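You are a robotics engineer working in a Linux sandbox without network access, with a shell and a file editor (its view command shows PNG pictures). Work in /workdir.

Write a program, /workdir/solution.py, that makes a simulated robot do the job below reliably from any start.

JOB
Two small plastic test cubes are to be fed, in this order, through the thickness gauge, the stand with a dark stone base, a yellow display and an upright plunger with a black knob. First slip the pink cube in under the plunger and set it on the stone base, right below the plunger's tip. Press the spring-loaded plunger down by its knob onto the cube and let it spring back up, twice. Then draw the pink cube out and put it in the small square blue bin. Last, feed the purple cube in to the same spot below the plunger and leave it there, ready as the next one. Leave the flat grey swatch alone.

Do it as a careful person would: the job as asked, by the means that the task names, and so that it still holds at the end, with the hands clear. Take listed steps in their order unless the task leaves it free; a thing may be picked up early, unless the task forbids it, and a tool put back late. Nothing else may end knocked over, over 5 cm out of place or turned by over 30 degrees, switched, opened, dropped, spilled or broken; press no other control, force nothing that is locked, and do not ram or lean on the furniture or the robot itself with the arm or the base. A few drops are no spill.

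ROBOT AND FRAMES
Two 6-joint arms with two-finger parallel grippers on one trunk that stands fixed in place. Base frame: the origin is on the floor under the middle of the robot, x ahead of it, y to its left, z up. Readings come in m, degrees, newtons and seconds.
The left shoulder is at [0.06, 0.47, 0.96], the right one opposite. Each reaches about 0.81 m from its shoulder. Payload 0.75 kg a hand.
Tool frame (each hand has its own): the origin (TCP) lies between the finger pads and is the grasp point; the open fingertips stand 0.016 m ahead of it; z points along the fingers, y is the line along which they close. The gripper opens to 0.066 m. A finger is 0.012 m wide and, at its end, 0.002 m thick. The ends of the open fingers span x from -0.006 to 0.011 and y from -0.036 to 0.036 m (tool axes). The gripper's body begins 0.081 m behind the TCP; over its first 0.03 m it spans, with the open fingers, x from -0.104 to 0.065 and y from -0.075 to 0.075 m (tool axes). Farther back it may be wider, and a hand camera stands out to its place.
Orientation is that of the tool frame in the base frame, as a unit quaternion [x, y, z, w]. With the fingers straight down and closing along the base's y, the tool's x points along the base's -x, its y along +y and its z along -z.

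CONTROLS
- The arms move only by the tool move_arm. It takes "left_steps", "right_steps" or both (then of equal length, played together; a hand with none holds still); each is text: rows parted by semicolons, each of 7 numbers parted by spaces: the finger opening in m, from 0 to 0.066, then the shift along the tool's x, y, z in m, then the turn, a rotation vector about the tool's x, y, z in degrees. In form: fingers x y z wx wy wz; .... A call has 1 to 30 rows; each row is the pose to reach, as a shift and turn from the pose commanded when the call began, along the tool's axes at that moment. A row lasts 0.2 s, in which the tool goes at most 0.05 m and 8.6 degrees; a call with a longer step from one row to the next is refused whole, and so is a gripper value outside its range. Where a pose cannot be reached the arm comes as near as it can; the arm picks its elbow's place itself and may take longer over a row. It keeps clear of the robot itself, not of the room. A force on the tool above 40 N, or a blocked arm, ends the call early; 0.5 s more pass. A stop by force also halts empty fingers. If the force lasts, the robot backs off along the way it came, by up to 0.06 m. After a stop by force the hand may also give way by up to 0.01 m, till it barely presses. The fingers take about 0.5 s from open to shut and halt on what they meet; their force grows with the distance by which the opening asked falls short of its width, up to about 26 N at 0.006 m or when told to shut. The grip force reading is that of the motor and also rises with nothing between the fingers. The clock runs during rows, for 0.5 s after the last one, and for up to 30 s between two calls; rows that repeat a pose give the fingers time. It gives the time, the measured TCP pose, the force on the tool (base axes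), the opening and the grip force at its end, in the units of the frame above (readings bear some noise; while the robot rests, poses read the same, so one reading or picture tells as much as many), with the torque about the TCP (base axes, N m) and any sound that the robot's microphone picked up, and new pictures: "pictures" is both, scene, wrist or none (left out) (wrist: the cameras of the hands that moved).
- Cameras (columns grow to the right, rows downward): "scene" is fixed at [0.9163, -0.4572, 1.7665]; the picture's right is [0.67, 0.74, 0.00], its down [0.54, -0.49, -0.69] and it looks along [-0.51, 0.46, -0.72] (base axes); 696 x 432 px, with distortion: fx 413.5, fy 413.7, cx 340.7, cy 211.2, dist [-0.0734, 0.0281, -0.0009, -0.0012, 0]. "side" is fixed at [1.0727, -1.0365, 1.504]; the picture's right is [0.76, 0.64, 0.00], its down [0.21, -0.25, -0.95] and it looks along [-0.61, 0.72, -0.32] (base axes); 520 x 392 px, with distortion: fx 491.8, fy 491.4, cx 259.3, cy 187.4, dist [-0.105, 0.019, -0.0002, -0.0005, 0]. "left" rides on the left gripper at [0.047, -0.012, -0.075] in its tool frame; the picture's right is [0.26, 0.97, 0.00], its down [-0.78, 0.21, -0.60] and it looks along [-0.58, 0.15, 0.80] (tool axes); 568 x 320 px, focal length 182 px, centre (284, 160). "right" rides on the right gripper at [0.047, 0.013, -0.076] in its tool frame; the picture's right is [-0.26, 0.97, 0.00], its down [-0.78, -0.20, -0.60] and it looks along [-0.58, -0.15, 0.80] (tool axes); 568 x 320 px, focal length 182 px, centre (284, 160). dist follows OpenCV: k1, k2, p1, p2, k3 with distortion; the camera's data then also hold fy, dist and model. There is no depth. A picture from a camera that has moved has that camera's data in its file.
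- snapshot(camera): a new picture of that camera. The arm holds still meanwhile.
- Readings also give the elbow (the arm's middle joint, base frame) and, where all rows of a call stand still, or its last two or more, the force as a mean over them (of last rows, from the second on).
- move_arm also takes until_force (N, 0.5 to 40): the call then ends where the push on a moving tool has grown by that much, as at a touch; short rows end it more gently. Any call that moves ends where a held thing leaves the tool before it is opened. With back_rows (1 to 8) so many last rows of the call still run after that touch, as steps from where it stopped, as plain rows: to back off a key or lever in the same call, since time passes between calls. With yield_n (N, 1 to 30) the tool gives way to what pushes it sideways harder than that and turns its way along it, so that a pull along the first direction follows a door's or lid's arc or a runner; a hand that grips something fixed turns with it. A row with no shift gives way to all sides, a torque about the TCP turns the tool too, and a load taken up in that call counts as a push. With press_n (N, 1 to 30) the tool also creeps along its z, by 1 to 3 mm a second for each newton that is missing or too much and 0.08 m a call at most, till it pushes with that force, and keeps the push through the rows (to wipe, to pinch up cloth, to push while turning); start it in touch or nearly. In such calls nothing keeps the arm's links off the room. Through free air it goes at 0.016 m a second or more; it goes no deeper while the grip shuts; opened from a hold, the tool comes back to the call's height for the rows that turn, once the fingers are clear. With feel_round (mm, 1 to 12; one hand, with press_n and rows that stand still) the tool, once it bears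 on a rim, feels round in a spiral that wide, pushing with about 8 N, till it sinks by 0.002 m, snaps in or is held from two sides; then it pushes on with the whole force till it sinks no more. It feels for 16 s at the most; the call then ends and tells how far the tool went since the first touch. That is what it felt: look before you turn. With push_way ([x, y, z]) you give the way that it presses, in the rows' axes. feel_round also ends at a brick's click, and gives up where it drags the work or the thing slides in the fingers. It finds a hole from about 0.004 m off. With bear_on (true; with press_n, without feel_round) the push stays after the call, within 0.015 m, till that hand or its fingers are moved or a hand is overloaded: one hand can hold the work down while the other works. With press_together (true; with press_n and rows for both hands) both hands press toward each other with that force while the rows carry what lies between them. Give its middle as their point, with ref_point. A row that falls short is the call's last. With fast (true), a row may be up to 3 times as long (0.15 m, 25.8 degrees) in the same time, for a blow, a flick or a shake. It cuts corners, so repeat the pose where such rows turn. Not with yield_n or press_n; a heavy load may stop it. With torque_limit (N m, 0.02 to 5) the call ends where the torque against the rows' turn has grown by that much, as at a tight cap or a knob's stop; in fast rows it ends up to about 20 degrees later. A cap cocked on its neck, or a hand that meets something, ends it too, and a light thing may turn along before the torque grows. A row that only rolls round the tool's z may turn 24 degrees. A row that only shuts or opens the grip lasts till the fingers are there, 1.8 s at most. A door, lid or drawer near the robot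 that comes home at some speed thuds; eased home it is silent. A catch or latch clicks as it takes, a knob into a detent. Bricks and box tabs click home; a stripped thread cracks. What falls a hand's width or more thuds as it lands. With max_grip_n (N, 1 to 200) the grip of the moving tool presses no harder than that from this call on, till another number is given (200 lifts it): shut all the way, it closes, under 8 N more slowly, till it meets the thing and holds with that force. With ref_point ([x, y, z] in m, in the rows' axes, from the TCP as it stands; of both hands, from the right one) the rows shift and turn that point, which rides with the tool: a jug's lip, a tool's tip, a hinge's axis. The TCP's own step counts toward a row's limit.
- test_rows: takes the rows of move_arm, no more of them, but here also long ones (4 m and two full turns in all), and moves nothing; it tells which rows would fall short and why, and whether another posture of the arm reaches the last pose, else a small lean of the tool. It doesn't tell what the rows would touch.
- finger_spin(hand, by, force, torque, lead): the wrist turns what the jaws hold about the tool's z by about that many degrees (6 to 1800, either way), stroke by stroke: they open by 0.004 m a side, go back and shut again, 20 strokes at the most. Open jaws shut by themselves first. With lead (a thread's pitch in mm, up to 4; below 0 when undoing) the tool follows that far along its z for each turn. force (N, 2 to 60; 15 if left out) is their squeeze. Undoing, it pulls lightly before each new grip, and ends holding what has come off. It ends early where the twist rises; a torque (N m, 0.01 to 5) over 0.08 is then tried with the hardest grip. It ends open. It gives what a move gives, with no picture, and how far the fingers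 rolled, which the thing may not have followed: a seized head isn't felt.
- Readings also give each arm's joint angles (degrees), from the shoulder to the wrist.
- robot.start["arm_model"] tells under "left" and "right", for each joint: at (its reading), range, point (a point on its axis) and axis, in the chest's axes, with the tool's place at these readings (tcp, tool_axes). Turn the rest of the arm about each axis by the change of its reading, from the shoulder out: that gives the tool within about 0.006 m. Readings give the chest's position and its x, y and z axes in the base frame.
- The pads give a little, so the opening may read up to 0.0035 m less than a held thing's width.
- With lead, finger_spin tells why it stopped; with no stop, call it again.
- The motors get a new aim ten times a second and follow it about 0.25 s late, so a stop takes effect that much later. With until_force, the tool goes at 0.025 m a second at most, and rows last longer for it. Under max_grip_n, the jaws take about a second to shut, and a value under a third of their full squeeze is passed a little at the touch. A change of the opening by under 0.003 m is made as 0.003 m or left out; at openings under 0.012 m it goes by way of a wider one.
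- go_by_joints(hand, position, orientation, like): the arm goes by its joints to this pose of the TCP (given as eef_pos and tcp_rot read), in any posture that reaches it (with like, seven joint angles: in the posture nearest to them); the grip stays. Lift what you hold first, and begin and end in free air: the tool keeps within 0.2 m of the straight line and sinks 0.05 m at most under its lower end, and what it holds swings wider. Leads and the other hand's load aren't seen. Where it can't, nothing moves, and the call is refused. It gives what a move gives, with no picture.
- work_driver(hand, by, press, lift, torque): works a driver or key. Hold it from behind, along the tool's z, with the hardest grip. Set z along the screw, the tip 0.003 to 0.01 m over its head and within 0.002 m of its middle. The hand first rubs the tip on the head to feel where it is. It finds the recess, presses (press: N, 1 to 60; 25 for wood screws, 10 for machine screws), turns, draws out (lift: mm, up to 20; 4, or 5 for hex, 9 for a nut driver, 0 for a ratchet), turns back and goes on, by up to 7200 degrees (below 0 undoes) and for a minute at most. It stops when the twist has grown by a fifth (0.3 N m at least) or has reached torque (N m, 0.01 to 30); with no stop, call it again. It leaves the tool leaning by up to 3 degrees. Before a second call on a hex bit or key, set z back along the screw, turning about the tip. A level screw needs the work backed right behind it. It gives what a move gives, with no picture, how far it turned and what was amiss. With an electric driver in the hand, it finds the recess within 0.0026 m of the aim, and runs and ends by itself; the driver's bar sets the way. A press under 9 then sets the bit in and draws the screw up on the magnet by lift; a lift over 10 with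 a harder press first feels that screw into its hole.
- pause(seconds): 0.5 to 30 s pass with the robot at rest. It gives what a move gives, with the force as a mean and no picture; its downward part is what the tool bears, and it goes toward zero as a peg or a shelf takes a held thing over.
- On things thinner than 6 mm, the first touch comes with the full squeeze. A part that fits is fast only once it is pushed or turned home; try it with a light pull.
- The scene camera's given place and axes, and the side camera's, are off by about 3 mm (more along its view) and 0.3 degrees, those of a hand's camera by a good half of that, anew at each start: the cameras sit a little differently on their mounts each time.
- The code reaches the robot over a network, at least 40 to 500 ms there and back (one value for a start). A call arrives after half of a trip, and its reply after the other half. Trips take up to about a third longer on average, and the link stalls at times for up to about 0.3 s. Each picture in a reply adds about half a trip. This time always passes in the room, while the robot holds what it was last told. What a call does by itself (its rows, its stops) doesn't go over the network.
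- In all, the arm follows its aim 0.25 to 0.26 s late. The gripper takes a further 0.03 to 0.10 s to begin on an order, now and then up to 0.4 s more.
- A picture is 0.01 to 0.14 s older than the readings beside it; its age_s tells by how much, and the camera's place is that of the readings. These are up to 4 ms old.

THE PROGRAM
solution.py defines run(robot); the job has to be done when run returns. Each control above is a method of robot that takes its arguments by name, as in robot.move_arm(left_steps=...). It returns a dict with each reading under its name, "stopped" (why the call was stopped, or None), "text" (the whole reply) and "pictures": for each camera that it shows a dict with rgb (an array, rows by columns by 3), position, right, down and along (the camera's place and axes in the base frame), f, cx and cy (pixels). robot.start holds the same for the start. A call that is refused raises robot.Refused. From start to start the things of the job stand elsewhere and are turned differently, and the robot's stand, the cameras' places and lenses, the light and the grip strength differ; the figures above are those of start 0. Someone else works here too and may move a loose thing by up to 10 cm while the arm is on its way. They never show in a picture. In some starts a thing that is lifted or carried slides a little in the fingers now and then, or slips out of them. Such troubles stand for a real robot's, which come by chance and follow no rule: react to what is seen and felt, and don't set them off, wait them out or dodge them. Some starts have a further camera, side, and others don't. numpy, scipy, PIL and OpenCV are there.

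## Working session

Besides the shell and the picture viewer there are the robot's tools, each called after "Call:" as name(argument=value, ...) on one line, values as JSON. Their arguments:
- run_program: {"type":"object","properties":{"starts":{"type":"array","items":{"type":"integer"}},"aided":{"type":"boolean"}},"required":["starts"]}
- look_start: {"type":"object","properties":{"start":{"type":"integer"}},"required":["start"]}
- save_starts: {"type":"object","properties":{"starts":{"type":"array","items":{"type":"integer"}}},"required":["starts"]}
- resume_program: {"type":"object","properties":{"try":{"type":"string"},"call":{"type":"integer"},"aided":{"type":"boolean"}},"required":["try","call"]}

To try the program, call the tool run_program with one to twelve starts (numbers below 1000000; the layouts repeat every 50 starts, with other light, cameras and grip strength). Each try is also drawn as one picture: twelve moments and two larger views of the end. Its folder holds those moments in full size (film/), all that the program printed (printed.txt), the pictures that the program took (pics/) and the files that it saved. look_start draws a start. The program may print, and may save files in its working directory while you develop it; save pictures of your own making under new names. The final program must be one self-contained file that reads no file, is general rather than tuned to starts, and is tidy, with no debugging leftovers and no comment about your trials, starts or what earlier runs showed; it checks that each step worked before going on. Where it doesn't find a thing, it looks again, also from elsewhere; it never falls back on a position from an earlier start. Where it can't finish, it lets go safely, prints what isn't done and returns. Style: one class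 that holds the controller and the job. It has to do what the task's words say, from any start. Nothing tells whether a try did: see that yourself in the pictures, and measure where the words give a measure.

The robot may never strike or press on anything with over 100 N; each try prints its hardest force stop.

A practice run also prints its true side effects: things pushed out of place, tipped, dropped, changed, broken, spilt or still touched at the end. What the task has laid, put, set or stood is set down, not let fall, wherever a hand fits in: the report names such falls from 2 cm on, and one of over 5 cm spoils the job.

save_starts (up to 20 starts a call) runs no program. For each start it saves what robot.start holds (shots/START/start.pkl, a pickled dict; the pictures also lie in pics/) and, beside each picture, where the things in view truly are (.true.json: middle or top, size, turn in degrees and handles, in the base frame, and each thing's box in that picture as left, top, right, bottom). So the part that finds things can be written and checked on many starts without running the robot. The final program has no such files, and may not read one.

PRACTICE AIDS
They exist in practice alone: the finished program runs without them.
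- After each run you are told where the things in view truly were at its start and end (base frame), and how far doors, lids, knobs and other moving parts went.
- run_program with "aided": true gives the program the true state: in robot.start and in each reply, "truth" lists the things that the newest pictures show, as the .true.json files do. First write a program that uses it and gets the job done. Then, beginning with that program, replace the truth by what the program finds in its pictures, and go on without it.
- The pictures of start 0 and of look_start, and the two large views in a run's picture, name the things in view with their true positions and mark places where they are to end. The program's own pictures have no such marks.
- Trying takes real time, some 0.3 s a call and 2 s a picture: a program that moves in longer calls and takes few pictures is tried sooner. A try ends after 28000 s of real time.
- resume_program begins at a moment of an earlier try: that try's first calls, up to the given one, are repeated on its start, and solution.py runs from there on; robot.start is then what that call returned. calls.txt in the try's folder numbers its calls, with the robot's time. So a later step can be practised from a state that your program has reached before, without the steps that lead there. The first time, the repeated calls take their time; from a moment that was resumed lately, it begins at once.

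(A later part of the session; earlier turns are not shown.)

```bash
cd /workdir && cat p_job.py
```

```text
# --------------------------------------------------------------------- job

CUBES = ("pink", "purple")
TITLES = {"gauge": "the gauge", "bin": "the bin", "pink": "the pink cube", "purple": "the purple cube"}
WORK_MIDDLE = np.array([0.45, 0.0, BENCH])
# Room, in the gauge's frame, that is left to the flat and to the tall other things on the bench.
KEEP_ABOVE = ([-0.07, 0.06, -0.1], [0.2, 0.3, -0.0215])
KEEP_OUT = (([0.195, -0.14, -0.1], [0.6, 0.3, 0.036]),
            ([0.27, 0.07, -0.1], [0.6, 0.6, 0.18]),
            ([0.18, 0.16, -0.1], [0.6, 0.6, 0.18]),
            ([0.09, 0.25, -0.1], [0.6, 0.6, 0.18]))
GRIP_POINT = np.array([0.005, 0.0, 0.0095])
PRESS_POINT = np.array([0.0085, 0.0, 0.0135])
WIDE, AJAR, NARROW, LOOSE, SHUT = 0.066, 0.042, 0.033, 0.028, 0.0
# Ways to grip: opening, the cube's place beside and ahead of the grip point, and cost.
GRIPS = ((AJAR, 0.0, 0.0, 0.0), (NARROW, 0.0, 0.0, 1.5), (WIDE, 0.017, 0.0, 4.0), (WIDE, -0.017, 0.0, 4.0),
         (NARROW, 0.0, 0.006, 5.0), (WIDE, 0.017, 0.006, 7.0), (WIDE, -0.017, 0.006, 7.0))
STROKE = PLUNGER_GAP - CUBE
ON_SPOT = 0.004
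ATTEMPTS = 7


def variances(*deviations):
    return np.diag(np.square(deviations))


def choices(*ranges):
    """All combinations of the values, as one array for each range."""
    return np.array(list(product(*ranges))).T


def degrees(*values):
    return np.array(values) * DEG


def line_of_approach(pose, stations):
    """Poses that lie (back, up) from a pose, or from each of a stack."""
    return np.stack([shifted(pose, up * UP - back * level_ahead(pose)) for back, up in stations], axis=-3)


def resting_pose(rotation, held, spot):
    """Tool pose in which the held cube touches down on an edge so as to rock onto `spot`."""
    corners = placed(held, skin(CUBE_BOX, CUBE)) @ np.swapaxes(rotation, -1, -2)
    centre = rotation @ held[:3, 3]
    drop = centre[..., 2] - corners[..., 2].min(axis=-1)
    edge = np.take_along_axis(corners, np.argsort(corners[..., 2])[..., :2, None], axis=-2).mean(axis=-2)
    lean = (centre - edge) * [1, 1, 0]
    rock = (unit(lean) * CUBE / 2 - lean) / 2  # the edge skids back by the other half
    return frame(rotation, spot - rock + drop[..., None] * UP - centre)


def tilt_cost(rotations, held):
    """Cost of setting the held cube down askew; it must not roll onto another face."""
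    tilt = np.arccos((rotations @ held[:3, 2])[:, 2].clip(-1, 1))
    return np.where(tilt < 39 * DEG, tilt, np.inf)


class GaugeJob:
    """Controller and job. A step that goes wrong raises RuntimeError and is tried anew."""

    def __init__(self, robot):
        self.robot, self.reading = robot, robot.start
        self.arms = {hand: arm_geometry(robot.start, hand) for hand in HANDS}
        for index, (hand, arm) in enumerate(self.arms.items()):
            arm.camera = np.linalg.inv(self.read_pose(hand)) @ make_view(robot.start["pictures"][hand]).pose
            arm.aim = inverse(arm, self.read_pose(hand))  # the joint angles last commanded
            arm.park = arm.aim - [np.sign(arm.shoulder[1]) * 20 * DEG, 0, 0, 0, 0, 0]
            arm.opening = robot.start[hand + "_gripper_width"]
            arm.lag, arm.rising = USUAL_LAG.copy(), np.ones(6, bool)
            arm.errors = np.zeros(9)  # offsets of the joints, then of the camera on its mount
            arm.states = slice(6 + 9 * index, 15 + 9 * index)
            arm.cube, arm.held = None, None  # name and tool-frame pose of the cube in the fingers
            arm.exit = None  # height to rise to and pose to go to, to get out of a tight place
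            arm.snags = []  # postures in which the arm was stopped
            arm.parked, arm.calibrated = True, False
        self.fixed_cameras = [camera for camera in robot.start["pictures"] if camera not in HANDS]
        self.cov = variances(*np.zeros(6), *2 * (*degrees(0.8, 1, 1.2, 2.5, 2.5, 5), 0.002, 0.002, 0.002))
        self.things, self.doubts, self.first_places = {}, {}, {}
        self.loose, self.seen, self.lost = ["bin", *CUBES], set(), set(TITLES)
        self.presses, self.fed = 0, None

    # ---- where the hands are

    def read_pose(self, hand):
        return frame(Rotation.from_quat(self.reading[hand + "_tcp_rot"]).as_matrix(),
                     self.reading[hand + "_eef_pos"])

    def joints(self, hand):
        """True joint angles, as far as they are known."""
        arm = self.arms[hand]
        return inverse(arm, self.read_pose(hand)) + arm.errors[:6]

    def tool(self, hand):
        return forward(self.arms[hand], self.joints(hand))[0]

    def slack_aim(self, hand):
        """The command under which the arm stays where it is without pushing."""
        return inverse(self.arms[hand], self.read_pose(hand)) + USUAL_LAG.mean(axis=0)

    def holder(self, name):
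        return next((hand for hand, arm in self.arms.items() if arm.cube == name), None)

    def nearest_hands(self):
        """The hands, the one that is at work first."""
        return sorted(HANDS, key=lambda hand: self.arms[hand].parked)

    # ---- moving

    def send(self, hand, aims, rest=1):
        """Play commanded joint angles as rows, then hold the last for `rest` rows."""
        arm, rows, last = self.arms[hand], [], self.arms[hand].aim
        for aim in aims:
            step = step_between(*forward(arm, np.array([last, aim]))[0])
            count = int(max(np.linalg.norm(step[:3]) / 0.04, np.linalg.norm(step[3:]) / (7 * DEG),
                            np.abs(aim - last).max() / (10 * DEG))) + 1
            rows += list(np.linspace(last, aim, count + 1)[1:])
            last = aim
        rows += [last] * rest
        for first in range(0, len(rows), 30):
            part = np.array(rows[first:first + 30])
            steps = [step_between(forward(arm, arm.aim)[0], pose) for pose in forward(arm, part)[0]]
            text = "; ".join(" ".join(f"{value:.6f}" for value in (arm.opening, *step[:3], *step[3:] / DEG))
                             for step in steps)
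            self.reading = self.robot.move_arm(**{hand + "_steps": text})
            arm.aim = self.slack_aim(hand) if self.reading["stopped"] else part[-1]
            if arm.cube and self.reading[hand + "_gripper_width"] < 0.6 * CUBE:
                name, arm.cube, arm.held = arm.cube, None, None
                self.note(name, self.tool(hand), BENCH, 0.02)
                self.lost.add(name)
                raise RuntimeError(f"{TITLES[name]} slipped out of the fingers")
            if self.reading["stopped"]:
                arm.snags.append(self.joints(hand))
                raise RuntimeError(self.reading["stopped"])

    def anchor(self, hand, aim):
        """Command joint angles outright: rows only add to the last command, which the robot may reset."""
        pose = forward(self.arms[hand], aim)[0]
        with suppress(self.robot.Refused):
            self.reading = self.robot.go_by_joints(
                hand=hand, position=pose[:3, 3].tolist(), like=self.reading[hand + "_joint angles"],
                orientation=Rotation.from_matrix(pose[:3, :3]).as_quat().tolist())
            self.arms[hand].aim = aim

    def follow(self, hand, path):
        """Go through true joint angles, leading each joint by its friction."""
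        arm, aims = self.arms[hand], []
        last, aim, moved = self.joints(hand), arm.aim, np.zeros(6, bool)
        for joints in path:
            moving = np.abs(joints - last) * LEVERS > 0.0003
            arm.rising = np.where(moving, joints > last, arm.rising)
            last, moved = np.where(moving, joints, last), moved | moving
            aim = np.where(moved, joints - arm.errors[:6] + np.where(arm.rising, arm.lag[1], arm.lag[0]), aim)
            aims.append(aim)
        self.send(hand, aims)
        lag = arm.aim - (self.joints(hand) - arm.errors[:6])
        for joint in np.flatnonzero(moved):
            way = int(arm.rising[joint])
            arm.lag[way, joint] = USUAL_LAG[way, joint] + np.clip(
                lag[joint] - USUAL_LAG[way, joint], -LAG_RANGE[joint], LAG_RANGE[joint])

    def glide(self, hand, *poses, pace=0.008):
        """Take the tool along straight lines through the poses."""
        last, line = self.tool(hand), []
        for pose in poses:
            step = step_between(last, pose)
            count = int(max(np.linalg.norm(step[:3]), 0.15 * np.linalg.norm(step[3:])) / pace) + 1
            line += [nudged(last, step * share) for share in np.linspace(0, 1, count + 1)[1:]]
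            last = pose
        self.follow(hand, inverse(self.arms[hand], np.array(line)))

    def settle(self, hand, pose, tolerance):
        """Glide to a pose and correct until the tool rests there."""
        for attempt in range(6):
            self.glide(hand, pose)
            miss = np.linalg.norm(self.tool(hand)[:3, 3] - pose[:3, 3])
            if miss < tolerance + 0.0003 * attempt:
                return
        if miss > tolerance + 0.004:
            self.arms[hand].snags.append(self.joints(hand))
            raise RuntimeError(f"the {hand} hand stays {miss * 1000:.0f} mm off its aim")

    def push(self, hand, pose):
        """Move the command on by as much as the joints are short of a pose."""
        arm = self.arms[hand]
        self.send(hand, [arm.aim + inverse(arm, pose) - self.joints(hand)])

    def set_fingers(self, hand, opening):
        if opening != self.arms[hand].opening:
            self.arms[hand].opening = opening
            self.send(hand, [], rest=4)

    def withdraw(self, hand):
        """Leave a tight place by the way noted on going in."""
        arm = self.arms[hand]
        if arm.exit:
            (height, outside), tool = arm.exit, self.tool(hand)
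            self.glide(hand, shifted(tool, max(height - tool[2, 3], 0.0) * UP), outside)
            arm.exit = None

    def obstacles(self, ignore):
        """(pose, box, whether things are set on it) for all that the arm has to keep off."""
        found = [(frame(), ([-2, -2, 0], [2, 2, BENCH]), True)]
        if "gauge" in self.things:
            found += [(self.things["gauge"], box, part == "stone")
                      for part, box in GAUGE_PARTS.items() if part not in ignore]
            found += [(self.first_places["gauge"], box, box is KEEP_ABOVE) for box in (KEEP_ABOVE, *KEEP_OUT)]
        else:
            found.append((frame(position=WORK_MIDDLE), ([-0.1, -0.25, 0], [0.4, 0.25, 0.3]), False))
        if "bin" in self.things and "bin" not in ignore:
            found += [(self.things["bin"], box, False) for box in bin_walls()]
        return found + [(self.things[name], CUBE_BOX, False) for name in CUBES
                        if name in self.things and name not in ignore and not self.holder(name)]

    def clearance(self, hand, joints, opening, held=None, ignore=(), landing=False):
        """Least distance of the arm from the things, for each row of joint angles.

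        With `landing`, the fingertips and the cube may come down onto the bench and the stone.
        """
        arm = self.arms[hand]
        pose, elbow, wrist = forward(arm, joints)
        shell = hand_points(opening, held)
        share = np.linspace(0, 1, 11)[:, None]
        links = np.concatenate([wrist[:, None] + share * (elbow - wrist)[:, None],
                                elbow[:, None] + share[1:6] * (arm.shoulder - elbow)[:, None],
                                (wrist + 0.03 * pose[:, :3, 2])[:, None]], axis=1)
        points = np.concatenate([placed(pose, shell), links], axis=1)
        radius = np.r_[np.zeros(len(shell)), np.full(links.shape[1], 0.03)]
        tips = np.r_[shell[:, 2] > -0.025, np.zeros(links.shape[1], bool)]
        room = np.full(len(joints), np.inf)
        for place, box, support in self.obstacles(ignore):
            inner = local(place, points)
            distance = box_distance(inner, box) - radius
            if support and landing:
                distance[tips & (inner[..., 2] > box[1][2] - 0.003)] = np.inf
            room = np.minimum(room, distance.min(axis=1))
        return room

    def choose(self, hands, ways, costs, opening, held=None, ignore=(), wanted=0.012, least=0.003):
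        """The best hand and way, or None. A way is given by the tool poses that it passes."""
        best, lowest = None, np.inf
        for hand in hands:
            arm = self.arms[hand]
            joints = inverse(arm, ways)
            usable = np.flatnonzero(((joints > JOINTS_LOW) & (joints < JOINTS_HIGH)).all(axis=(1, 2)))
            joints = joints[usable]
            total = (costs[usable] + 0.8 * arm.parked + 0.3 * (hand != HANDS[0])
                     + np.abs(joints[:, 0] - self.joints(hand)) @ [0.3, 0.3, 0.3, 0.2, 0.2, 0.1]
                     + 0.12 * (24 - joints[..., 4].min(axis=1) / DEG).clip(0)
                     + np.interp(joints[..., 2].min(axis=1) / DEG, (30, 50, 62), (9.0, 0.7, 0.0)))
            for snag in arm.snags:
                total += 2 * np.exp(-np.square((joints - snag) / (12 * DEG)).sum(axis=2)).max(axis=1)
            order = np.argsort(total)
            for batch in (order[k:k + 30] for k in range(0, len(order), 30)):
                if total[batch[0]] >= lowest:
                    break
                room = self.clearance(hand, joints[batch, -1], opening, held, ignore, True)
                batch, room = batch[room > least], room[room > least]
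                if not len(batch):
                    continue
                for station in range(ways.shape[1] - 1):
                    room = np.minimum(room, self.clearance(hand, joints[batch, station], opening, held, ignore, True))
                final = np.where(room < least, np.inf, total[batch] + 500 * (wanted - room).clip(0))
                if final.min() < lowest:
                    index, lowest = usable[batch[final.argmin()]], final.min()
                    best = SimpleNamespace(hand=hand, index=index, poses=ways[index], cost=lowest,
                                           rotation=ways[index, -1, :3, :3])
        return best

    def travel(self, hand, goal):
        """Go to a pose, raising the shoulder and folding the elbow on the way so as to keep clear."""
        arm = self.arms[hand]
        if arm.parked:
            for other in HANDS:
                self.park(other)
        self.anchor(hand, arm.park if arm.parked else self.slack_aim(hand))
        arm.parked = False
        start, end = self.joints(hand), inverse(arm, goal)
        opening = max(arm.opening, self.reading[hand + "_gripper_width"])
        line = np.linspace(start, end, int(np.abs(end - start) @ LEVERS / 0.04) + 2)
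        if arm.cube:
            line = straightened(arm, line)
        lift, fold = np.meshgrid(np.arange(0, 33, 2) * DEG, np.arange(0, 61, 6) * DEG, indexing="ij")
        lattice = line[:, None, None] + lift[..., None] * [0, -1, 0, 0, 0, 0] + fold[..., None] * [0, -0.5, 1, 0, 0, 0]
        room = self.clearance(hand, lattice.reshape(-1, 6), opening, arm.held).reshape(lattice.shape[:3])
        costs = (1 + 3 * lift + 1.5 * fold + 1e4 * (lattice[..., 2] > 160 * DEG)
< truncated lines 286-641 >
...""
        arm = self.arms[hand]
        self.send(hand, [self.slack_aim(hand)])
        name, cube = arm.cube, self.tool(hand) @ arm.held
        arm.cube, arm.held = None, None
        self.note(name, cube, floor, 0.006)
        self.set_fingers(hand, opening)
        self.withdraw(hand)

    def set_aside(self, hand):
        """Set what a hand holds down on a free spot between places where things have stood."""
        arm = self.arms[hand]
        if not arm.cube:
            return
        ground = [pose[:3, 3] * [1, 1, 0] + BENCH * UP for pose in self.first_places.values()]
        spots = np.array([(1 - share) * a + share * b for a, b in combinations(ground, 2)
                          for share in (0.15, 0.35, 0.65, 0.85)])
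        azimuth, pitch, index = choices(np.arange(-120, 121, 15) * DEG, degrees(33, 42, 52, 64, 78), range(len(spots)))
        rotations, spots = pointing(azimuth, pitch), spots[index.astype(int)]
        ways = line_of_approach(resting_pose(rotations, arm.held, spots), ((0.03, 0.05), (0, 0.02), (0, 0.005), (0, 0)))
        reach = np.max([np.linalg.norm(spots - other.shoulder, axis=1) for other in self.arms.values()], axis=0)
        choice = self.choose([hand], ways, 2 * tilt_cost(rotations, arm.held) + 15 * reach, WIDE, arm.held, wanted=0.02)
        if not choice:
            raise RuntimeError(f"there is no free spot for {TITLES[arm.cube]}")
        far, near, above, rest = choice.poses
        self.travel(hand, far)
        arm.exit = (near[2, 3], far)
        self.glide(hand, near)
        self.settle(hand, above, 0.003)
        self.set_down(hand, rest, BENCH, AJAR)

    # ---- the gauge

    def feed_poses(self, rotation, held):
        return line_of_approach(resting_pose(rotation, held, self.things["gauge"][:3, 3]),
                                ((0.1, 0.02), (0.07, 0.017), (0.04, 0.013), (0, 0.008), (0, 0)))

    def feed_way(self, hands, held, taker=None):
        """The best way to set a held cube under the plunger, or None.

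        The cube is, if possible, turned so that the hand `taker` can draw it out again.
        """
        gauge = self.things["gauge"]
        turned, pitch = choices(np.arange(-100, 101, 5), np.arange(18, 33, 2) * DEG)
        rotations = pointing(heading(gauge) + turned * DEG, pitch)
        costs = 0.6 * np.abs(turned) * DEG + 4 * np.abs(pitch - 23 * DEG) + tilt_cost(rotations, held)
        for angle in range(0, 90, 10) if taker else ():
            if not self.grasp_way([taker], "pink", gauge @ frame(turn(2, angle * DEG), CUBE / 2 * UP)):
                costs += 3.0 * (np.abs((turned - angle + 45) % 90 - 45) < 11)
        return self.choose(hands, self.feed_poses(rotations, held), costs, AJAR, held, ignore=(self.fed,))

    def feed(self, name):
        """Pick a cube up, slip it in under the plunger and set it down there."""
        self.fed = name
        hand = self.fetch(name, self.feed_way)
        arm = self.arms[hand]
        binning = name == "pink" and "bin" in self.things and self.bin_way(HANDS, arm.held)
        for _ in range(4):
            way = self.feed_way([hand], arm.held, binning and binning.hand)
            if not way:
                raise RuntimeError("there is no way in under the plunger")
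            rotation = way.rotation
            self.travel(hand, self.feed_poses(rotation, arm.held)[0])
            if self.unmoved(hand, "gauge", 0.008):
                poses = self.feed_poses(rotation, arm.held)
                arm.exit = (poses[3, 2, 3], poses[0])
                self.glide(hand, poses[2])
                if self.unmoved(hand, "gauge", 0.004):
                    break
                self.withdraw(hand)
            arm.snags.append(self.joints(hand))
            self.sight_gauge(hand)
        else:
            raise RuntimeError("the gauge doesn't stay in place")
        self.settle(hand, self.feed_poses(rotation, arm.held)[3], 0.002)
        self.look(hand)
        rest = self.feed_poses(rotation, arm.held)[4]
        self.settle(hand, shifted(rest, 0.005 * UP), 0.001)
        self.set_down(hand, rest, self.things["gauge"][2, 3], AJAR)

    def off_spot(self, name):
        """How far a cube is seen to rest from the spot below the plunger's tip; in doubt, from several sides."""
        def distance():
            cube = self.things[name]
            return np.hypot(*local(self.things["gauge"], cube[:3, 3])[:2]) if self.on_stone(cube) else np.inf

        hands = self.nearest_hands()
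        self.inspect(hands, name)
        if "gauge" not in self.seen:
            self.sight_gauge(hands[0])
        for side in degrees(-35, 35):
            if 0.5 * ON_SPOT < distance() < 2 * ON_SPOT:
                self.look_at(hands, self.things[name][:3, 3] + 0.01 * UP, side, 50 * DEG, 0.19)
        return distance()

    def put_under_plunger(self, name, tolerance=ON_SPOT):
        """See to it that a cube rests on the stone, right below the plunger's tip."""
        if self.fed != name or self.holder(name) or self.off_spot(name) > tolerance:
            self.feed(name)
            if self.off_spot(name) > ON_SPOT:
                raise RuntimeError(f"{TITLES[name]} isn't right below the tip")

    def knob_pose(self, rotation, depth):
        return holding_at(rotation, PRESS_POINT, placed(self.things["gauge"], [[0, 0, KNOB_TOP - depth]])[0])

    def press_way(self, hands):
        """Hand, and its pose before the knob."""
        turned, pitch = choices(np.arange(-120, 121, 5) * DEG, degrees(17, 20, 24, 28))
        rotations = pointing(heading(self.things["gauge"]) + turned, pitch)
        ways = line_of_approach(self.knob_pose(rotations, 0.0), ((0.06, 0.024), (0, 0.014), (0, -STROKE)))
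        costs = 0.2 * np.abs(turned) + 3 * np.abs(pitch - 22 * DEG)
        choice = self.choose(hands, ways, costs, SHUT, ignore=("knob", "plunger"), wanted=0.02, least=0.008)
        if not choice:
            raise RuntimeError("no hand can get at the knob")
        return choice.hand, choice.poses[0]

    def knob_is_up(self, hand):
        """Look from before the knob, and then from elsewhere, whether the plunger stands up."""
        cov = variances(0.002, 0.002, 0.002, *degrees(0.1, 0.1, 0.1))
        knob = placed(self.things["gauge"], [[0, 0, KNOB_TOP]])[0]
        views = chain([self.look(hand)], self.views_of([hand], knob, 55 * DEG, 0.18))
        return any(convincing(fit(view, "knob", self.things["gauge"], cov), 0.5, 0.5) for view in views)

    def press(self):
        """Press the plunger down till it stops on the cube, and let it spring back up."""
        hand = self.press_way(HANDS)[0]
        self.calibrate(hand)
        far = self.press_way([hand])[1]
        rotation = far[:3, :3]

        def depth():
            return KNOB_TOP - local(self.things["gauge"], placed(self.tool(hand), [PRESS_POINT]))[0, 2]

        self.travel(hand, far)
        if not self.unmoved(hand, "gauge", 0.008):
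            self.sight_gauge(hand)
            self.travel(hand, far := self.press_way([hand])[1])
            rotation = far[:3, :3]
        self.set_fingers(hand, SHUT)
        self.arms[hand].exit = (self.knob_pose(rotation, -0.018)[2, 3], far)
        self.settle(hand, self.knob_pose(rotation, -0.014), 0.003)
        self.settle(hand, self.knob_pose(rotation, -0.006), 0.002)
        depths, stalled = [depth()], False
        while not stalled and len(depths) < 32 and depths[-1] < STROKE + 0.01:
            self.push(hand, self.knob_pose(rotation, depths[-1] + 0.006))
            depths.append(depth())
            stalled = len(depths) > 4 and depths[-1] > STROKE - 0.008 and depths[-1] - depths[-5] < 0.0025
        self.presses += stalled
        self.withdraw(hand)
        if not stalled:
            self.arms[hand].snags.append(self.joints(hand))
            self.sight_gauge(hand)
            raise RuntimeError("the plunger didn't come to a stop on the cube")

    def measure(self, count):
        """See to it that the plunger has been pressed onto the pink cube so often and is back up."""
        if self.presses < count:
            self.put_under_plunger("pink", 1.4 * ON_SPOT)
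            self.press()
        if not self.knob_is_up(self.nearest_hands()[0]):
            raise RuntimeError("the plunger isn't seen to have sprung back")

    # ---- the bin

    def bin_way(self, hands, held):
        """The best way to bring a held cube down in the bin, as low as the rim lets the hand; or None."""
        tray, shifts = self.things["bin"], np.linspace(-0.02, 0.02, 5)
        azimuth, pitch, x, y = choices(np.arange(-130, 131, 7.5) * DEG, np.arange(20, 69, 4) * DEG, shifts, shifts)
        rests = resting_pose(pointing(azimuth, pitch), held, placed(tray, np.c_[x, y, np.full(len(x), BIN_FLOOR)]))
        near = np.any([np.linalg.norm(rests[:, :3, 3] - self.arms[hand].tool * rests[:, :3, 2]
                                      - self.arms[hand].shoulder, axis=1) < 0.61 for hand in hands], axis=0)
        rests, shell = rests[near], hand_points(LOOSE, held)
        points = placed(np.linalg.inv(tray) @ rests, shell[(shell[:, 0] > -0.02) & (shell[:, 2] > -0.1)])
        over_wall = np.abs(np.abs(points[..., :2]).max(axis=2) - BIN_HALF + BIN_WALL / 2) < BIN_WALL / 2 + 0.006
        lifts = np.where(over_wall, BIN_HEIGHT + 0.004 - points[..., 2], 0.0).max(axis=1).clip(0)
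        rests, rise = shifted(rests, lifts[:, None] * UP), (BIN_HEIGHT + 0.008 - lifts)[:, None] * UP
        costs = (np.interp(lifts, (0.0, 0.015, 0.033, 0.044), (0.0, 1.8, 6.7, 14.0), right=np.inf)
                 + (40 * np.hypot(x, y) + 2 * np.abs(pitch - 52 * DEG))[near])
        for back in (0.07, 0.0):
            above = shifted(rests, rise)
            far = shifted(above, 0.005 * UP - back * level_ahead(rests))
            ways = np.stack([far, shifted(above, (far - above)[:, :3, 3] / 2), above, rests], axis=1)
            way = self.choose(hands, ways, costs, LOOSE, held, ignore=("pink", "bin"), wanted=0.012, least=0.005)
            if way and self.clearance(way.hand, inverse(self.arms[way.hand], way.poses[:3]), LOOSE, held,
                                      ("pink",)).min() > 0.003:
                way.lift = lifts[way.index]
                return way
        return None

    def carry_to_bin(self):
        """Draw the pink cube out and set it down in the bin."""
        if not self.holder("pink"):
            self.inspect(self.nearest_hands(), "pink")
        hand = self.fetch("pink", self.bin_way)
        arm = self.arms[hand]
        for _ in range(4):
            self.find("bin")
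            tray, held, way = self.things["bin"], arm.held, self.bin_way([hand], arm.held)
            if not way:
                raise RuntimeError("there is no way into the bin")
            self.travel(hand, way.poses[0])
            self.look(hand)
            seen = "bin" in self.seen
            if self.still_at("bin", tray, 0.008):
                arm.exit = (way.poses[2, 2, 3], way.poses[0])
                self.settle(hand, way.poses[2], 0.004)
                self.look(hand)
                seen |= "bin" in self.seen
                slide = np.linalg.norm((arm.held - held)[:3, 3])
                if seen and self.still_at("bin", tray, 0.008) and slide < 0.004:
                    break
                self.withdraw(hand)
            if not seen:
                self.inspect([hand], "bin")
        else:
            raise RuntimeError("the bin doesn't stay in place")
        rest = shifted(way.poses[3], (self.things["bin"] - tray)[:3, 3])
        self.settle(hand, shifted(rest, 0.012 * UP), 0.002)
        if way.lift > 0.002:
            self.settle(hand, rest, 0.002)
            self.let_go(hand, BENCH + BIN_FLOOR, LOOSE)
        else:
            self.set_down(hand, rest, BENCH + BIN_FLOOR, LOOSE)
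        self.lost.add("pink")

    def pink_in_bin(self):
        """Look into the bin for the pink cube."""
        hands = self.nearest_hands()
        for view in chain(map(self.look, hands[:1]), self.views_of(hands, self.things["bin"][:3, 3], 70 * DEG, 0.2),
                          map(self.look, self.fixed_cameras)):
            tray, eye = self.things["bin"], view.pose[:3, 3]
            for pixel, _ in blobs(view, "pink"):
                way = ray(view, pixel)
                place = local(tray, eye + way * (tray[2, 3] + CUBE - eye[2]) / way[2])
                if np.abs(place[:2]).max() < BIN_HALF - BIN_WALL:
                    return True
        return False

    def discard(self):
        """See to it that the pink cube lies in the bin; it is then no longer looked for."""
        self.find("bin")
        if "pink" not in self.lost or not self.pink_in_bin():
            self.carry_to_bin()
            if not self.pink_in_bin():
                raise RuntimeError("the pink cube isn't seen in the bin")
        self.loose.remove("pink")
        del self.things["pink"]

    # ---- the whole job

    def leave_ready(self):
        """Put the purple cube under the plunger, take the hands clear and see that it has stayed there."""
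        self.put_under_plunger("purple")
        before = self.things["purple"]
        for hand in HANDS:
            self.park(hand)
        for camera in self.fixed_cameras:
            self.look(camera)
        if np.linalg.norm((self.things["purple"] - before)[:3, 3]) > 0.012:
            raise RuntimeError("the purple cube has been moved")

    def attempt(self, title, action, tries):
        """Try an action till it works, getting the hands out of tight places first; tells whether it did."""
        for _ in range(tries):
            try:
                for hand in HANDS:
                    self.withdraw(hand)
                action()
                return True
            except (RuntimeError, self.robot.Refused) as trouble:
                print(f"{title}: {trouble}")
        return False

    def step(self, action, *arguments):
        self.look(self.fixed_cameras[0])
        self.find("gauge")
        action(*arguments)

    def run(self):
        for camera in self.fixed_cameras:
            self.survey(make_view(self.robot.start["pictures"][camera]), close=False)
        steps = [("set the pink cube under the plunger", self.put_under_plunger, "pink"),
                 ("press the plunger once", self.measure, 1),
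                 ("press the plunger a second time", self.measure, 2),
                 ("put the pink cube in the bin", self.discard),
                 ("set the purple cube under the plunger", self.leave_ready)]
        while steps and self.attempt(steps[0][0], partial(self.step, *steps[0][1:]), ATTEMPTS):
            print("done:", steps.pop(0)[0])
        for hand in HANDS:
            self.attempt("let go", partial(self.set_aside, hand), 3)
            self.attempt("take the hand clear", partial(self.park, hand), 3)
        for step in steps:
            print("not done:", step[0])


def run(robot):
    GaugeJob(robot).run()
```

```bash
cd /workdir && sed -n 280,645p p_job.py
```

```text
        if arm.cube:
            line = straightened(arm, line)
        lift, fold = np.meshgrid(np.arange(0, 33, 2) * DEG, np.arange(0, 61, 6) * DEG, indexing="ij")
        lattice = line[:, None, None] + lift[..., None] * [0, -1, 0, 0, 0, 0] + fold[..., None] * [0, -0.5, 1, 0, 0, 0]
        room = self.clearance(hand, lattice.reshape(-1, 6), opening, arm.held).reshape(lattice.shape[:3])
        costs = (1 + 3 * lift + 1.5 * fold + 1e4 * (lattice[..., 2] > 160 * DEG)
                 + np.interp(room, (-0.05, 0.0, 0.005, 0.015, 0.035), (1e4, 500, 60, 12, 0)))
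        if arm.cube:  # carry it low and near the gauge, so that it stays on the bench if it slips
            x, y, z = np.moveaxis(local(self.things["gauge"], forward(arm, lattice)[0][..., :3, 3]), -1, 0)
            costs += 60 * z.clip(0) + 150 * (np.hypot(x, y) - 0.1).clip(0)
        path = paced(arm, lattice[cheapest_walk(costs)])
        if self.clearance(hand, path, opening, arm.held).min() < min(0.004, room[0, 0, 0], room[-1, 0, 0]) - 0.002:
            arm.snags.append(end)
            raise RuntimeError(f"there is no clear path for the {hand} arm")
        self.follow(hand, path)

    def park(self, hand):
        arm = self.arms[hand]
        if not arm.parked:
            self.travel(hand, forward(arm, arm.park + arm.errors[:6])[0])
            arm.parked = True

    # ---- seeing

    def camera_pose(self, hand, joints_read, errors):
        arm = self.arms[hand]
        return forward(arm, joints_read + errors[:6])[0] @ shifted(arm.camera, errors[6:])

    def note(self, name, pose, floor, doubt):
        """Take up a new place of a thing, which stands upright at the height `floor`."""
        rise = {"gauge": STONE_HEIGHT, "bin": 0.0}.get(name, CUBE / 2)
        self.things[name] = frame(turn(2, heading(pose)), np.r_[pose[:2, 3], floor + rise])
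        self.first_places.setdefault(name, self.things[name])
        self.lost.discard(name)
        if name == "gauge":
            self.cov[:6], self.cov[:, :6] = 0.0, 0.0
            self.cov[:6, :6] = variances(doubt, doubt, 0.0007, 0.6 * DEG, 1.2 * DEG, 3 * doubt)
        else:
            self.doubts[name] = variances(doubt, doubt, 0.001, *degrees(0.7, 0.7, 6))

    def track_gauge(self, hand, view, joints_read):
        """Fit the gauge in a hand's picture; refine its pose and the arm's errors (Kalman filter)."""
        arm, gauge = self.arms[hand], self.things["gauge"]
        slopes = np.zeros((6, len(self.cov)))
        slopes[:, :6] = np.eye(6)
        slopes[:, arm.states] = np.stack([
            step_between(gauge, view.pose @ np.linalg.solve(
                self.camera_pose(hand, joints_read, arm.errors + 1e-6 * way), gauge)) / 1e-6
            for way in np.eye(9)], axis=1)
        expected = slopes @ self.cov @ slopes.T + variances(*[0.0004] * 3, *[0.1 * DEG] * 3)
        found = fit(view, "gauge", gauge, 2 * expected)
        if not convincing(found, 0.15, 0.6):
            return False
        gain = self.cov @ slopes.T @ np.linalg.inv(expected + np.linalg.inv(found.information / 2 + np.eye(6)))
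        update = gain @ found.change
        self.cov -= gain @ slopes @ self.cov
        self.cov = (self.cov + self.cov.T) / 2
        # The other things' places were measured against the gauge, so they shift with it.
        self.things = {name: shifted(pose, gauge[:3, :3] @ update[:3] * [1, 1, 0])
                       for name, pose in self.things.items()}
        self.things["gauge"] = nudged(gauge, update[:6])
        for other in self.arms.values():
            other.errors += update[other.states]
        view.pose = self.camera_pose(hand, joints_read, arm.errors)
        return True

    def track(self, view, name):
        """Fit a cube or the bin near its known place and blend the fit in; gives the fit or None."""
        pose, doubt = self.things[name], self.doubts[name] + variances(0.0012, 0.0012, 0.0004, 0, 0, DEG)
        reach = np.linalg.norm(pose[:3, 3] - view.pose[:3, 3])
        camera = variances(*[np.hypot(view.slack[0], view.slack[1] * reach)] * 3, *[view.slack[1]] * 3)
        found = fit(view, name, pose, 2 * (doubt + camera))
        if not convincing(found, 0.35, 0.55):
            return None
        gain = doubt @ np.linalg.inv(doubt + camera + np.linalg.inv(found.information / 2 + np.eye(6)))
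        self.things[name], self.doubts[name] = nudged(pose, gain @ found.change), doubt - gain @ doubt
        self.lost.discard(name)
        return found

    def track_held(self, arm, view, tool):
        """Measure how the cube sits between the fingers; it takes a clearly better fit to believe in a slide."""
        snug = variances(0.0015, 0.0012, 0.0015, *degrees(2, 2.5, 2))
        slid = variances(0.004, 0.002, 0.004, *degrees(2, 7, 2))
        guesses = [(0.0, snug, 1.2)] + [(tilt, slid, 1 - 0.3 * abs(tilt)) for tilt in degrees(0, -15, 15, -30, 30)]
        best, most = None, 0.0
        for tilt, cov, trust in guesses:
            found = fit(view, arm.cube, tool @ nudged(arm.held, np.r_[0, 0, 0, 0, tilt, 0]), cov, 500)
            if found and found.score > 0.55 and trust * found.merit > most:
                best, most = found, trust * found.merit
        if best:
            arm.held = np.linalg.inv(tool) @ best.pose
        return bool(best)

    def relocate(self, view, name, merit, close):
        """Search a picture for a cube or the bin, and take up a find that has more than this merit.

        A picture that isn't `close` is believed only on large moves across its line of sight.
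        """
        gauge = self.things.get("gauge")
        near = WORK_MIDDLE if gauge is None else gauge[:3, 3]
        floors = {BENCH: 0.45, near[2]: 0.12} if name in CUBES and gauge is not None else {BENCH: 0.45}
        place = None
        for floor, radius in floors.items():
            found = search(view, name, floor, near, radius)
            if not found or found.merit <= merit:
                continue
            middle = found.pose[:3, 3]
            sight = unit(view.pose[:3, 3] - middle)
            on_stone = gauge is not None and box_distance(local(gauge, middle) * [1, 1, 0], GAUGE_PARTS["stone"]) <= 0
            taken = any(np.linalg.norm(self.things[other][:3, 3] - middle) < 0.7 * CUBE
                        for other in set(view.solids) - {name, "gauge"})
            news = (close or name in self.lost
                    or np.linalg.norm(np.cross(sight, self.things[name][:3, 3] - middle)) > 0.025)
            if on_stone == (floor > BENCH) and not taken and sight[2] > 0.2 and news:
                place, merit = (found.pose, floor), found.merit
        if place:
            self.note(name, *place, 0.008)
            self.track(view, name)
        return bool(place)

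    def survey(self, view, close):
        """Bring the things that no hand holds up to date; gives the names of those seen."""
        if "gauge" in self.lost:
            found = search(view, "gauge", BENCH, WORK_MIDDLE, 0.5)
            if found:
                self.note("gauge", found.pose, BENCH, 0.008)
        seen = set()
        for name in self.loose:
            if self.holder(name):
                continue
            view.solids = {other: pose for other, pose in self.things.items()
                           if other not in self.lost and not self.holder(other)}
            found = self.track(view, name) if name not in self.lost else None
            sure = found and found.score > 0.85
            if sure or self.relocate(view, name, 1.2 * found.merit if found else 0.0, close) or found:
                seen.add(name)
            elif close and name not in self.lost:
                scan = edge_scan(view, name, self.things[name], 2)
                if scan and scan.share > 0.6 and colour_fill(view, name, scan) < 0.15:
                    self.lost.add(name)
        return seen

    def look(self, camera):
        """Take a picture and bring all things in it up to date; `self.seen` names them."""
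        view = make_view(self.robot.snapshot(camera=camera)["pictures"][camera])
        if camera not in HANDS:
            self.seen = self.survey(view, close=False)
            return view
        arm, seen = self.arms[camera], set()
        joints_read = inverse(arm, view.pose @ np.linalg.inv(arm.camera))
        view.pose = self.camera_pose(camera, joints_read, arm.errors)
        tool = forward(arm, joints_read + arm.errors[:6])[0]
        if arm.cube:
            if self.track_held(arm, view, tool):
                seen.add(arm.cube)
            blind_out(view, placed(tool @ arm.held, skin(CUBE_BOX, CUBE)))
        for finger in finger_sections(self.reading[camera + "_gripper_width"], FINGER[:, 0]):
            for first in range(len(FINGER) - 1):
                blind_out(view, placed(tool, finger[first:first + 2].reshape(-1, 3)))
        self.cov[arm.states, arm.states] += variances(*degrees(0.05, 0.07, 0.07, 0.15, 0.15, 0.2), *[0.0002] * 3)
        view.slack = (0.002, 0.5 * DEG) if arm.calibrated else (0.01, 4 * DEG)
        tracked = "gauge" not in self.lost and self.track_gauge(camera, view, joints_read)
        if not tracked:
            found = search(view, "gauge", BENCH, WORK_MIDDLE, 0.5)
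            if found:
                self.note("gauge", found.pose, BENCH, 3 * view.slack[0])
                tracked = self.track_gauge(camera, view, joints_read)
        if tracked:
            view.slack = (0.001, 0.3 * DEG) if arm.calibrated else (0.003, 0.7 * DEG)
            seen.add("gauge")
        self.seen = seen | self.survey(view, close=arm.calibrated)
        return view

    def look_at(self, hands, target, side=0.0, pitch=58 * DEG, distance=0.24):
        """Bring a hand's camera to a clear view of a point and look; None if no hand can."""
        azimuth, steeper, farther = choices(np.arange(-120, 121, 10) * DEG, np.arange(-30, 21, 10) * DEG,
                                            (0, 0.05, 0.1))
        rotations, sight = pointing(azimuth, pitch + steeper), unit(np.array([-0.38, 0.0, 0.92]))
        for hand in hands:
            arm = self.arms[hand]
            poses = frame(rotations, target - rotations @ arm.camera[:3, 3]
                          - (distance + farther[:, None]) * (rotations @ sight))
            radial = np.arctan2(*(target - arm.shoulder)[1::-1])
            costs = 3 * np.abs(azimuth - radial - side) + 2 * np.abs(steeper) + 6 * steeper ** 2 + 10 * farther
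            choice = self.choose([hand], poses[:, None], costs, WIDE, arm.held, wanted=0.04, least=0.025)
            if choice:
                if not arm.cube and self.clearance(hand, self.joints(hand)[None], WIDE)[0] > 0.01:
                    arm.opening = WIDE
                self.travel(hand, choice.poses[0])
                return self.look(hand)
        return None

    def views_of(self, hands, target, pitch, distance):
        """Look at a point from one side after another."""
        for side in degrees(0, 30, -30):
            view = self.look_at(hands, target, side, pitch, distance)
            if view:
                yield view

    def find(self, name):
        """Look, from more and more places, for a thing whose place isn't known."""
        middle = self.things["gauge"][:3, 3] if "gauge" in self.things else WORK_MIDDLE
        last = [self.things[name][:3, 3]] if name in self.things else []
        around = [np.r_[middle[:2] + shift, BENCH] for shift in ((-0.08, -0.08), (0.05, -0.18), (-0.1, 0.08))]
        for hand in self.nearest_hands():
            for target, distance in [(place, 0.2) for place in last] + [(place, 0.3) for place in last + around]:
                if name in self.lost:
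                    self.look_at([hand], target, pitch=(55 if distance < 0.3 else 75) * DEG, distance=distance)
            if name in self.lost:
                self.park(hand)
                for camera in self.fixed_cameras:
                    self.look(camera)
        if name in self.lost:
            raise RuntimeError(f"{TITLES[name]} is nowhere to be seen")

    def sight_gauge(self, hand):
        """Look at the gauge from one side or another till it is seen."""
        target = placed(self.things["gauge"], [[-0.01, 0.0, 0.02]])[0]
        if not any("gauge" in self.seen for _ in self.views_of([hand], target, 58 * DEG, 0.24)):
            self.lost.add("gauge")
            raise RuntimeError("the gauge isn't where it was")

    def calibrate(self, hand):
        """Have an arm measure its errors on the gauge before it goes close to anything."""
        if not self.arms[hand].calibrated:
            self.sight_gauge(hand)
            for side in degrees(30, -30):
                self.look_at([hand], placed(self.things["gauge"], [[-0.01, 0.0, 0.04]])[0], side, 50 * DEG, 0.22)
            self.arms[hand].calibrated = True

    def still_at(self, name, before, tolerance):
        """Whether, for all that is known, a thing is within `tolerance` of the pose `before`."""
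        now = self.things[name]
        turned = (heading(now) - heading(before) + np.pi / 4) % (np.pi / 2) - np.pi / 4
        return name not in self.lost and np.linalg.norm((now - before)[:3, 3]) < tolerance and abs(turned) < 7 * DEG

    def unmoved(self, hand, name, tolerance):
        """Look, and tell whether a thing is seen within `tolerance` of where it was thought to be."""
        before = self.things[name]
        self.look(hand)
        return name in self.seen and self.still_at(name, before, tolerance)

    def inspect(self, hands, name):
        """Look at a cube or the bin from close by till it is seen."""
        for _ in range(2):
            self.find(name)
            target = self.things[name][:3, 3] + 0.01 * UP
            for _ in self.views_of(hands, target, (70 if name == "bin" else 50) * DEG, 0.19):
                if name in self.seen:
                    return
                if name in self.lost:
                    break
            self.lost.add(name)
        raise RuntimeError(f"{TITLES[name]} can't be seen from close by")

    # ---- taking cubes and setting them down

    def on_stone(self, cube):
        return local(self.things["gauge"], cube[:3, 3])[2] > -0.005

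    def grasp_poses(self, rotation, point, cube):
        """Tool poses before, near and at a cube, which comes to lie at that point of the tool."""
        stations = ((0.074, 0.015), (0.05, 0.01), (0.027, 0.006), (0, 0)) if self.on_stone(cube) else (
            (0.053, 0.053), (0.035, 0.035), (0.02, 0.02), (0, 0))
        return line_of_approach(holding_at(rotation, point, cube[:3, 3]), stations)

    def grasp_way(self, hands, name, cube, rough=False):
        """The best way to take a cube at that pose by two of its faces, or None.

        A rough way may be steep, askew or off centre; the closing fingers then turn or drag the cube.
        """
        pitches = degrees(22, 19, 25, 30, 36, 45) if self.on_stone(cube) else degrees(35, 39, 44, 50, 57)
        face, skew, pitch = choices(np.arange(4) * np.pi / 2, np.arange(-44, 45, 4) * DEG,
                                    np.r_[pitches, degrees(62, 74, 86) if rough else []])
        rotations = pointing(heading(cube) + face + skew, pitch)
        costs = np.where(rough | (np.abs(skew) < 13 * DEG), 7 * np.abs(skew) + 6 * np.abs(pitch - pitches[0]), np.inf)
        best = None
        for opening, aside, ahead, extra in GRIPS if rough else GRIPS[:2]:
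            point = GRIP_POINT + [0.0, aside, ahead]
            dragged = local(self.things["gauge"], cube[:3, 3] - aside * rotations[..., 1]) * [1, 1, 0] - 0.01 * UP
            falls = aside and self.on_stone(cube) and box_distance(dragged, GAUGE_PARTS["stone"]) > -0.004
            if not best or extra < best.cost:
                way = self.choose(hands, self.grasp_poses(rotations, point, cube),
                                  np.where(falls, np.inf, costs + extra), (opening, CUBE), ignore=(name,))
                if way and (not best or way.cost < best.cost):
                    best, way.point, way.opening = way, point, opening
        return best

    def pick(self, hand, name, rough):
        """Take a cube between the fingertips and lift it clear."""
        arm = self.arms[hand]
        self.calibrate(hand)
        for _ in range(5):
            way = self.grasp_way([hand], name, self.things[name], rough)
            if not way:
                return
            self.set_fingers(hand, way.opening)
            self.travel(hand, way.poses[0])
            if self.unmoved(hand, name, 0.012):
                arm.exit = (way.poses[3, 2, 3] + 0.01, way.poses[0])
                self.settle(hand, self.grasp_poses(way.rotation, way.point, self.things[name])[2], 0.003)
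                if self.unmoved(hand, name, 0.006):
                    break
                self.withdraw(hand)
            if name not in self.seen:
                arm.snags.append(self.joints(hand))
                self.inspect([hand], name)
        else:
            raise RuntimeError(f"{TITLES[name]} doesn't stay in place")
        self.settle(hand, self.grasp_poses(way.rotation, way.point, self.things[name])[3], 0.0016)
        self.set_fingers(hand, SHUT)
        if not 0.7 * CUBE < self.reading[hand + "_gripper_width"] < (1.5 if rough else 1.15) * CUBE:
            self.set_fingers(hand, way.opening)
            arm.snags.append(self.joints(hand))
            self.lost.add(name)
            raise RuntimeError(f"the fingers got no square hold of {TITLES[name]}")
        tool, raised = self.tool(hand), self.on_stone(self.things[name])
        upright = turn(2, np.arctan2(tool[1, 2], tool[0, 2]))
        arm.cube, arm.held = name, np.linalg.inv(tool) @ frame(upright, self.things[name][:3, 3])
        arm.held[1, 3] = 0.0
        if not raised:
            arm.exit = (tool[2, 3], shifted(tool, 0.03 * UP))
        self.withdraw(hand)
        self.look(hand)

    def fetch(self, name, delivery):
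        """Get a cube into a hand for which `delivery` finds a way, by way of the bench if need be."""
        for _ in range(4):
            for hand, arm in self.arms.items():
                if arm.cube == name and delivery([hand], arm.held):
                    return hand
                self.set_aside(hand)
            self.find(name)
            cube = self.things[name]
            hold = frame(pointing(0, (22 if self.on_stone(cube) else 35) * DEG).T, GRIP_POINT)
            costs = {way.hand: way.cost for hand in HANDS if (way := delivery([hand], hold))}
            able = [hand for hand in costs if costs[hand] < min(costs.values()) + 4]
            if not able:
                break
            if way := self.grasp_way(able, name, cube):
                self.pick(way.hand, name, rough=False)
            elif way := self.grasp_way(HANDS, name, cube, rough=True):
                self.pick(way.hand, name, rough=True)
                self.set_aside(way.hand)
            else:
                self.inspect(self.nearest_hands(), name)
        raise RuntimeError(f"no hand can take {TITLES[name]} where it has to go")

    def set_down(self, hand, pose, floor, opening):
        """Lower the held cube from just above `pose` until the arm no longer sinks, and let go."""
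        self.glide(hand, shifted(pose, 0.001 * UP), pace=0.003)
        for _ in range(6):
            height = (self.tool(hand) - pose)[2, 3]
            self.push(hand, shifted(pose, (height - 0.003) * UP))
            miss = (self.tool(hand) - pose)[:3, 3]
            stalled = height - miss[2] < 0.0008 and miss[2] < 0.002
            if (stalled and np.hypot(*miss[:2]) < 0.0015) or miss[2] < -0.006:
                break
        self.let_go(hand, floor, opening)

    def let_go(self, hand, floor, opening):
        """Ease off, open the fingers and draw back."""
        arm = self.arms[hand]
        self.send(hand, [self.slack_aim(hand)])
        name, cube = arm.cube, self.tool(hand) @ arm.held
        arm.cube, arm.held = None, None
```

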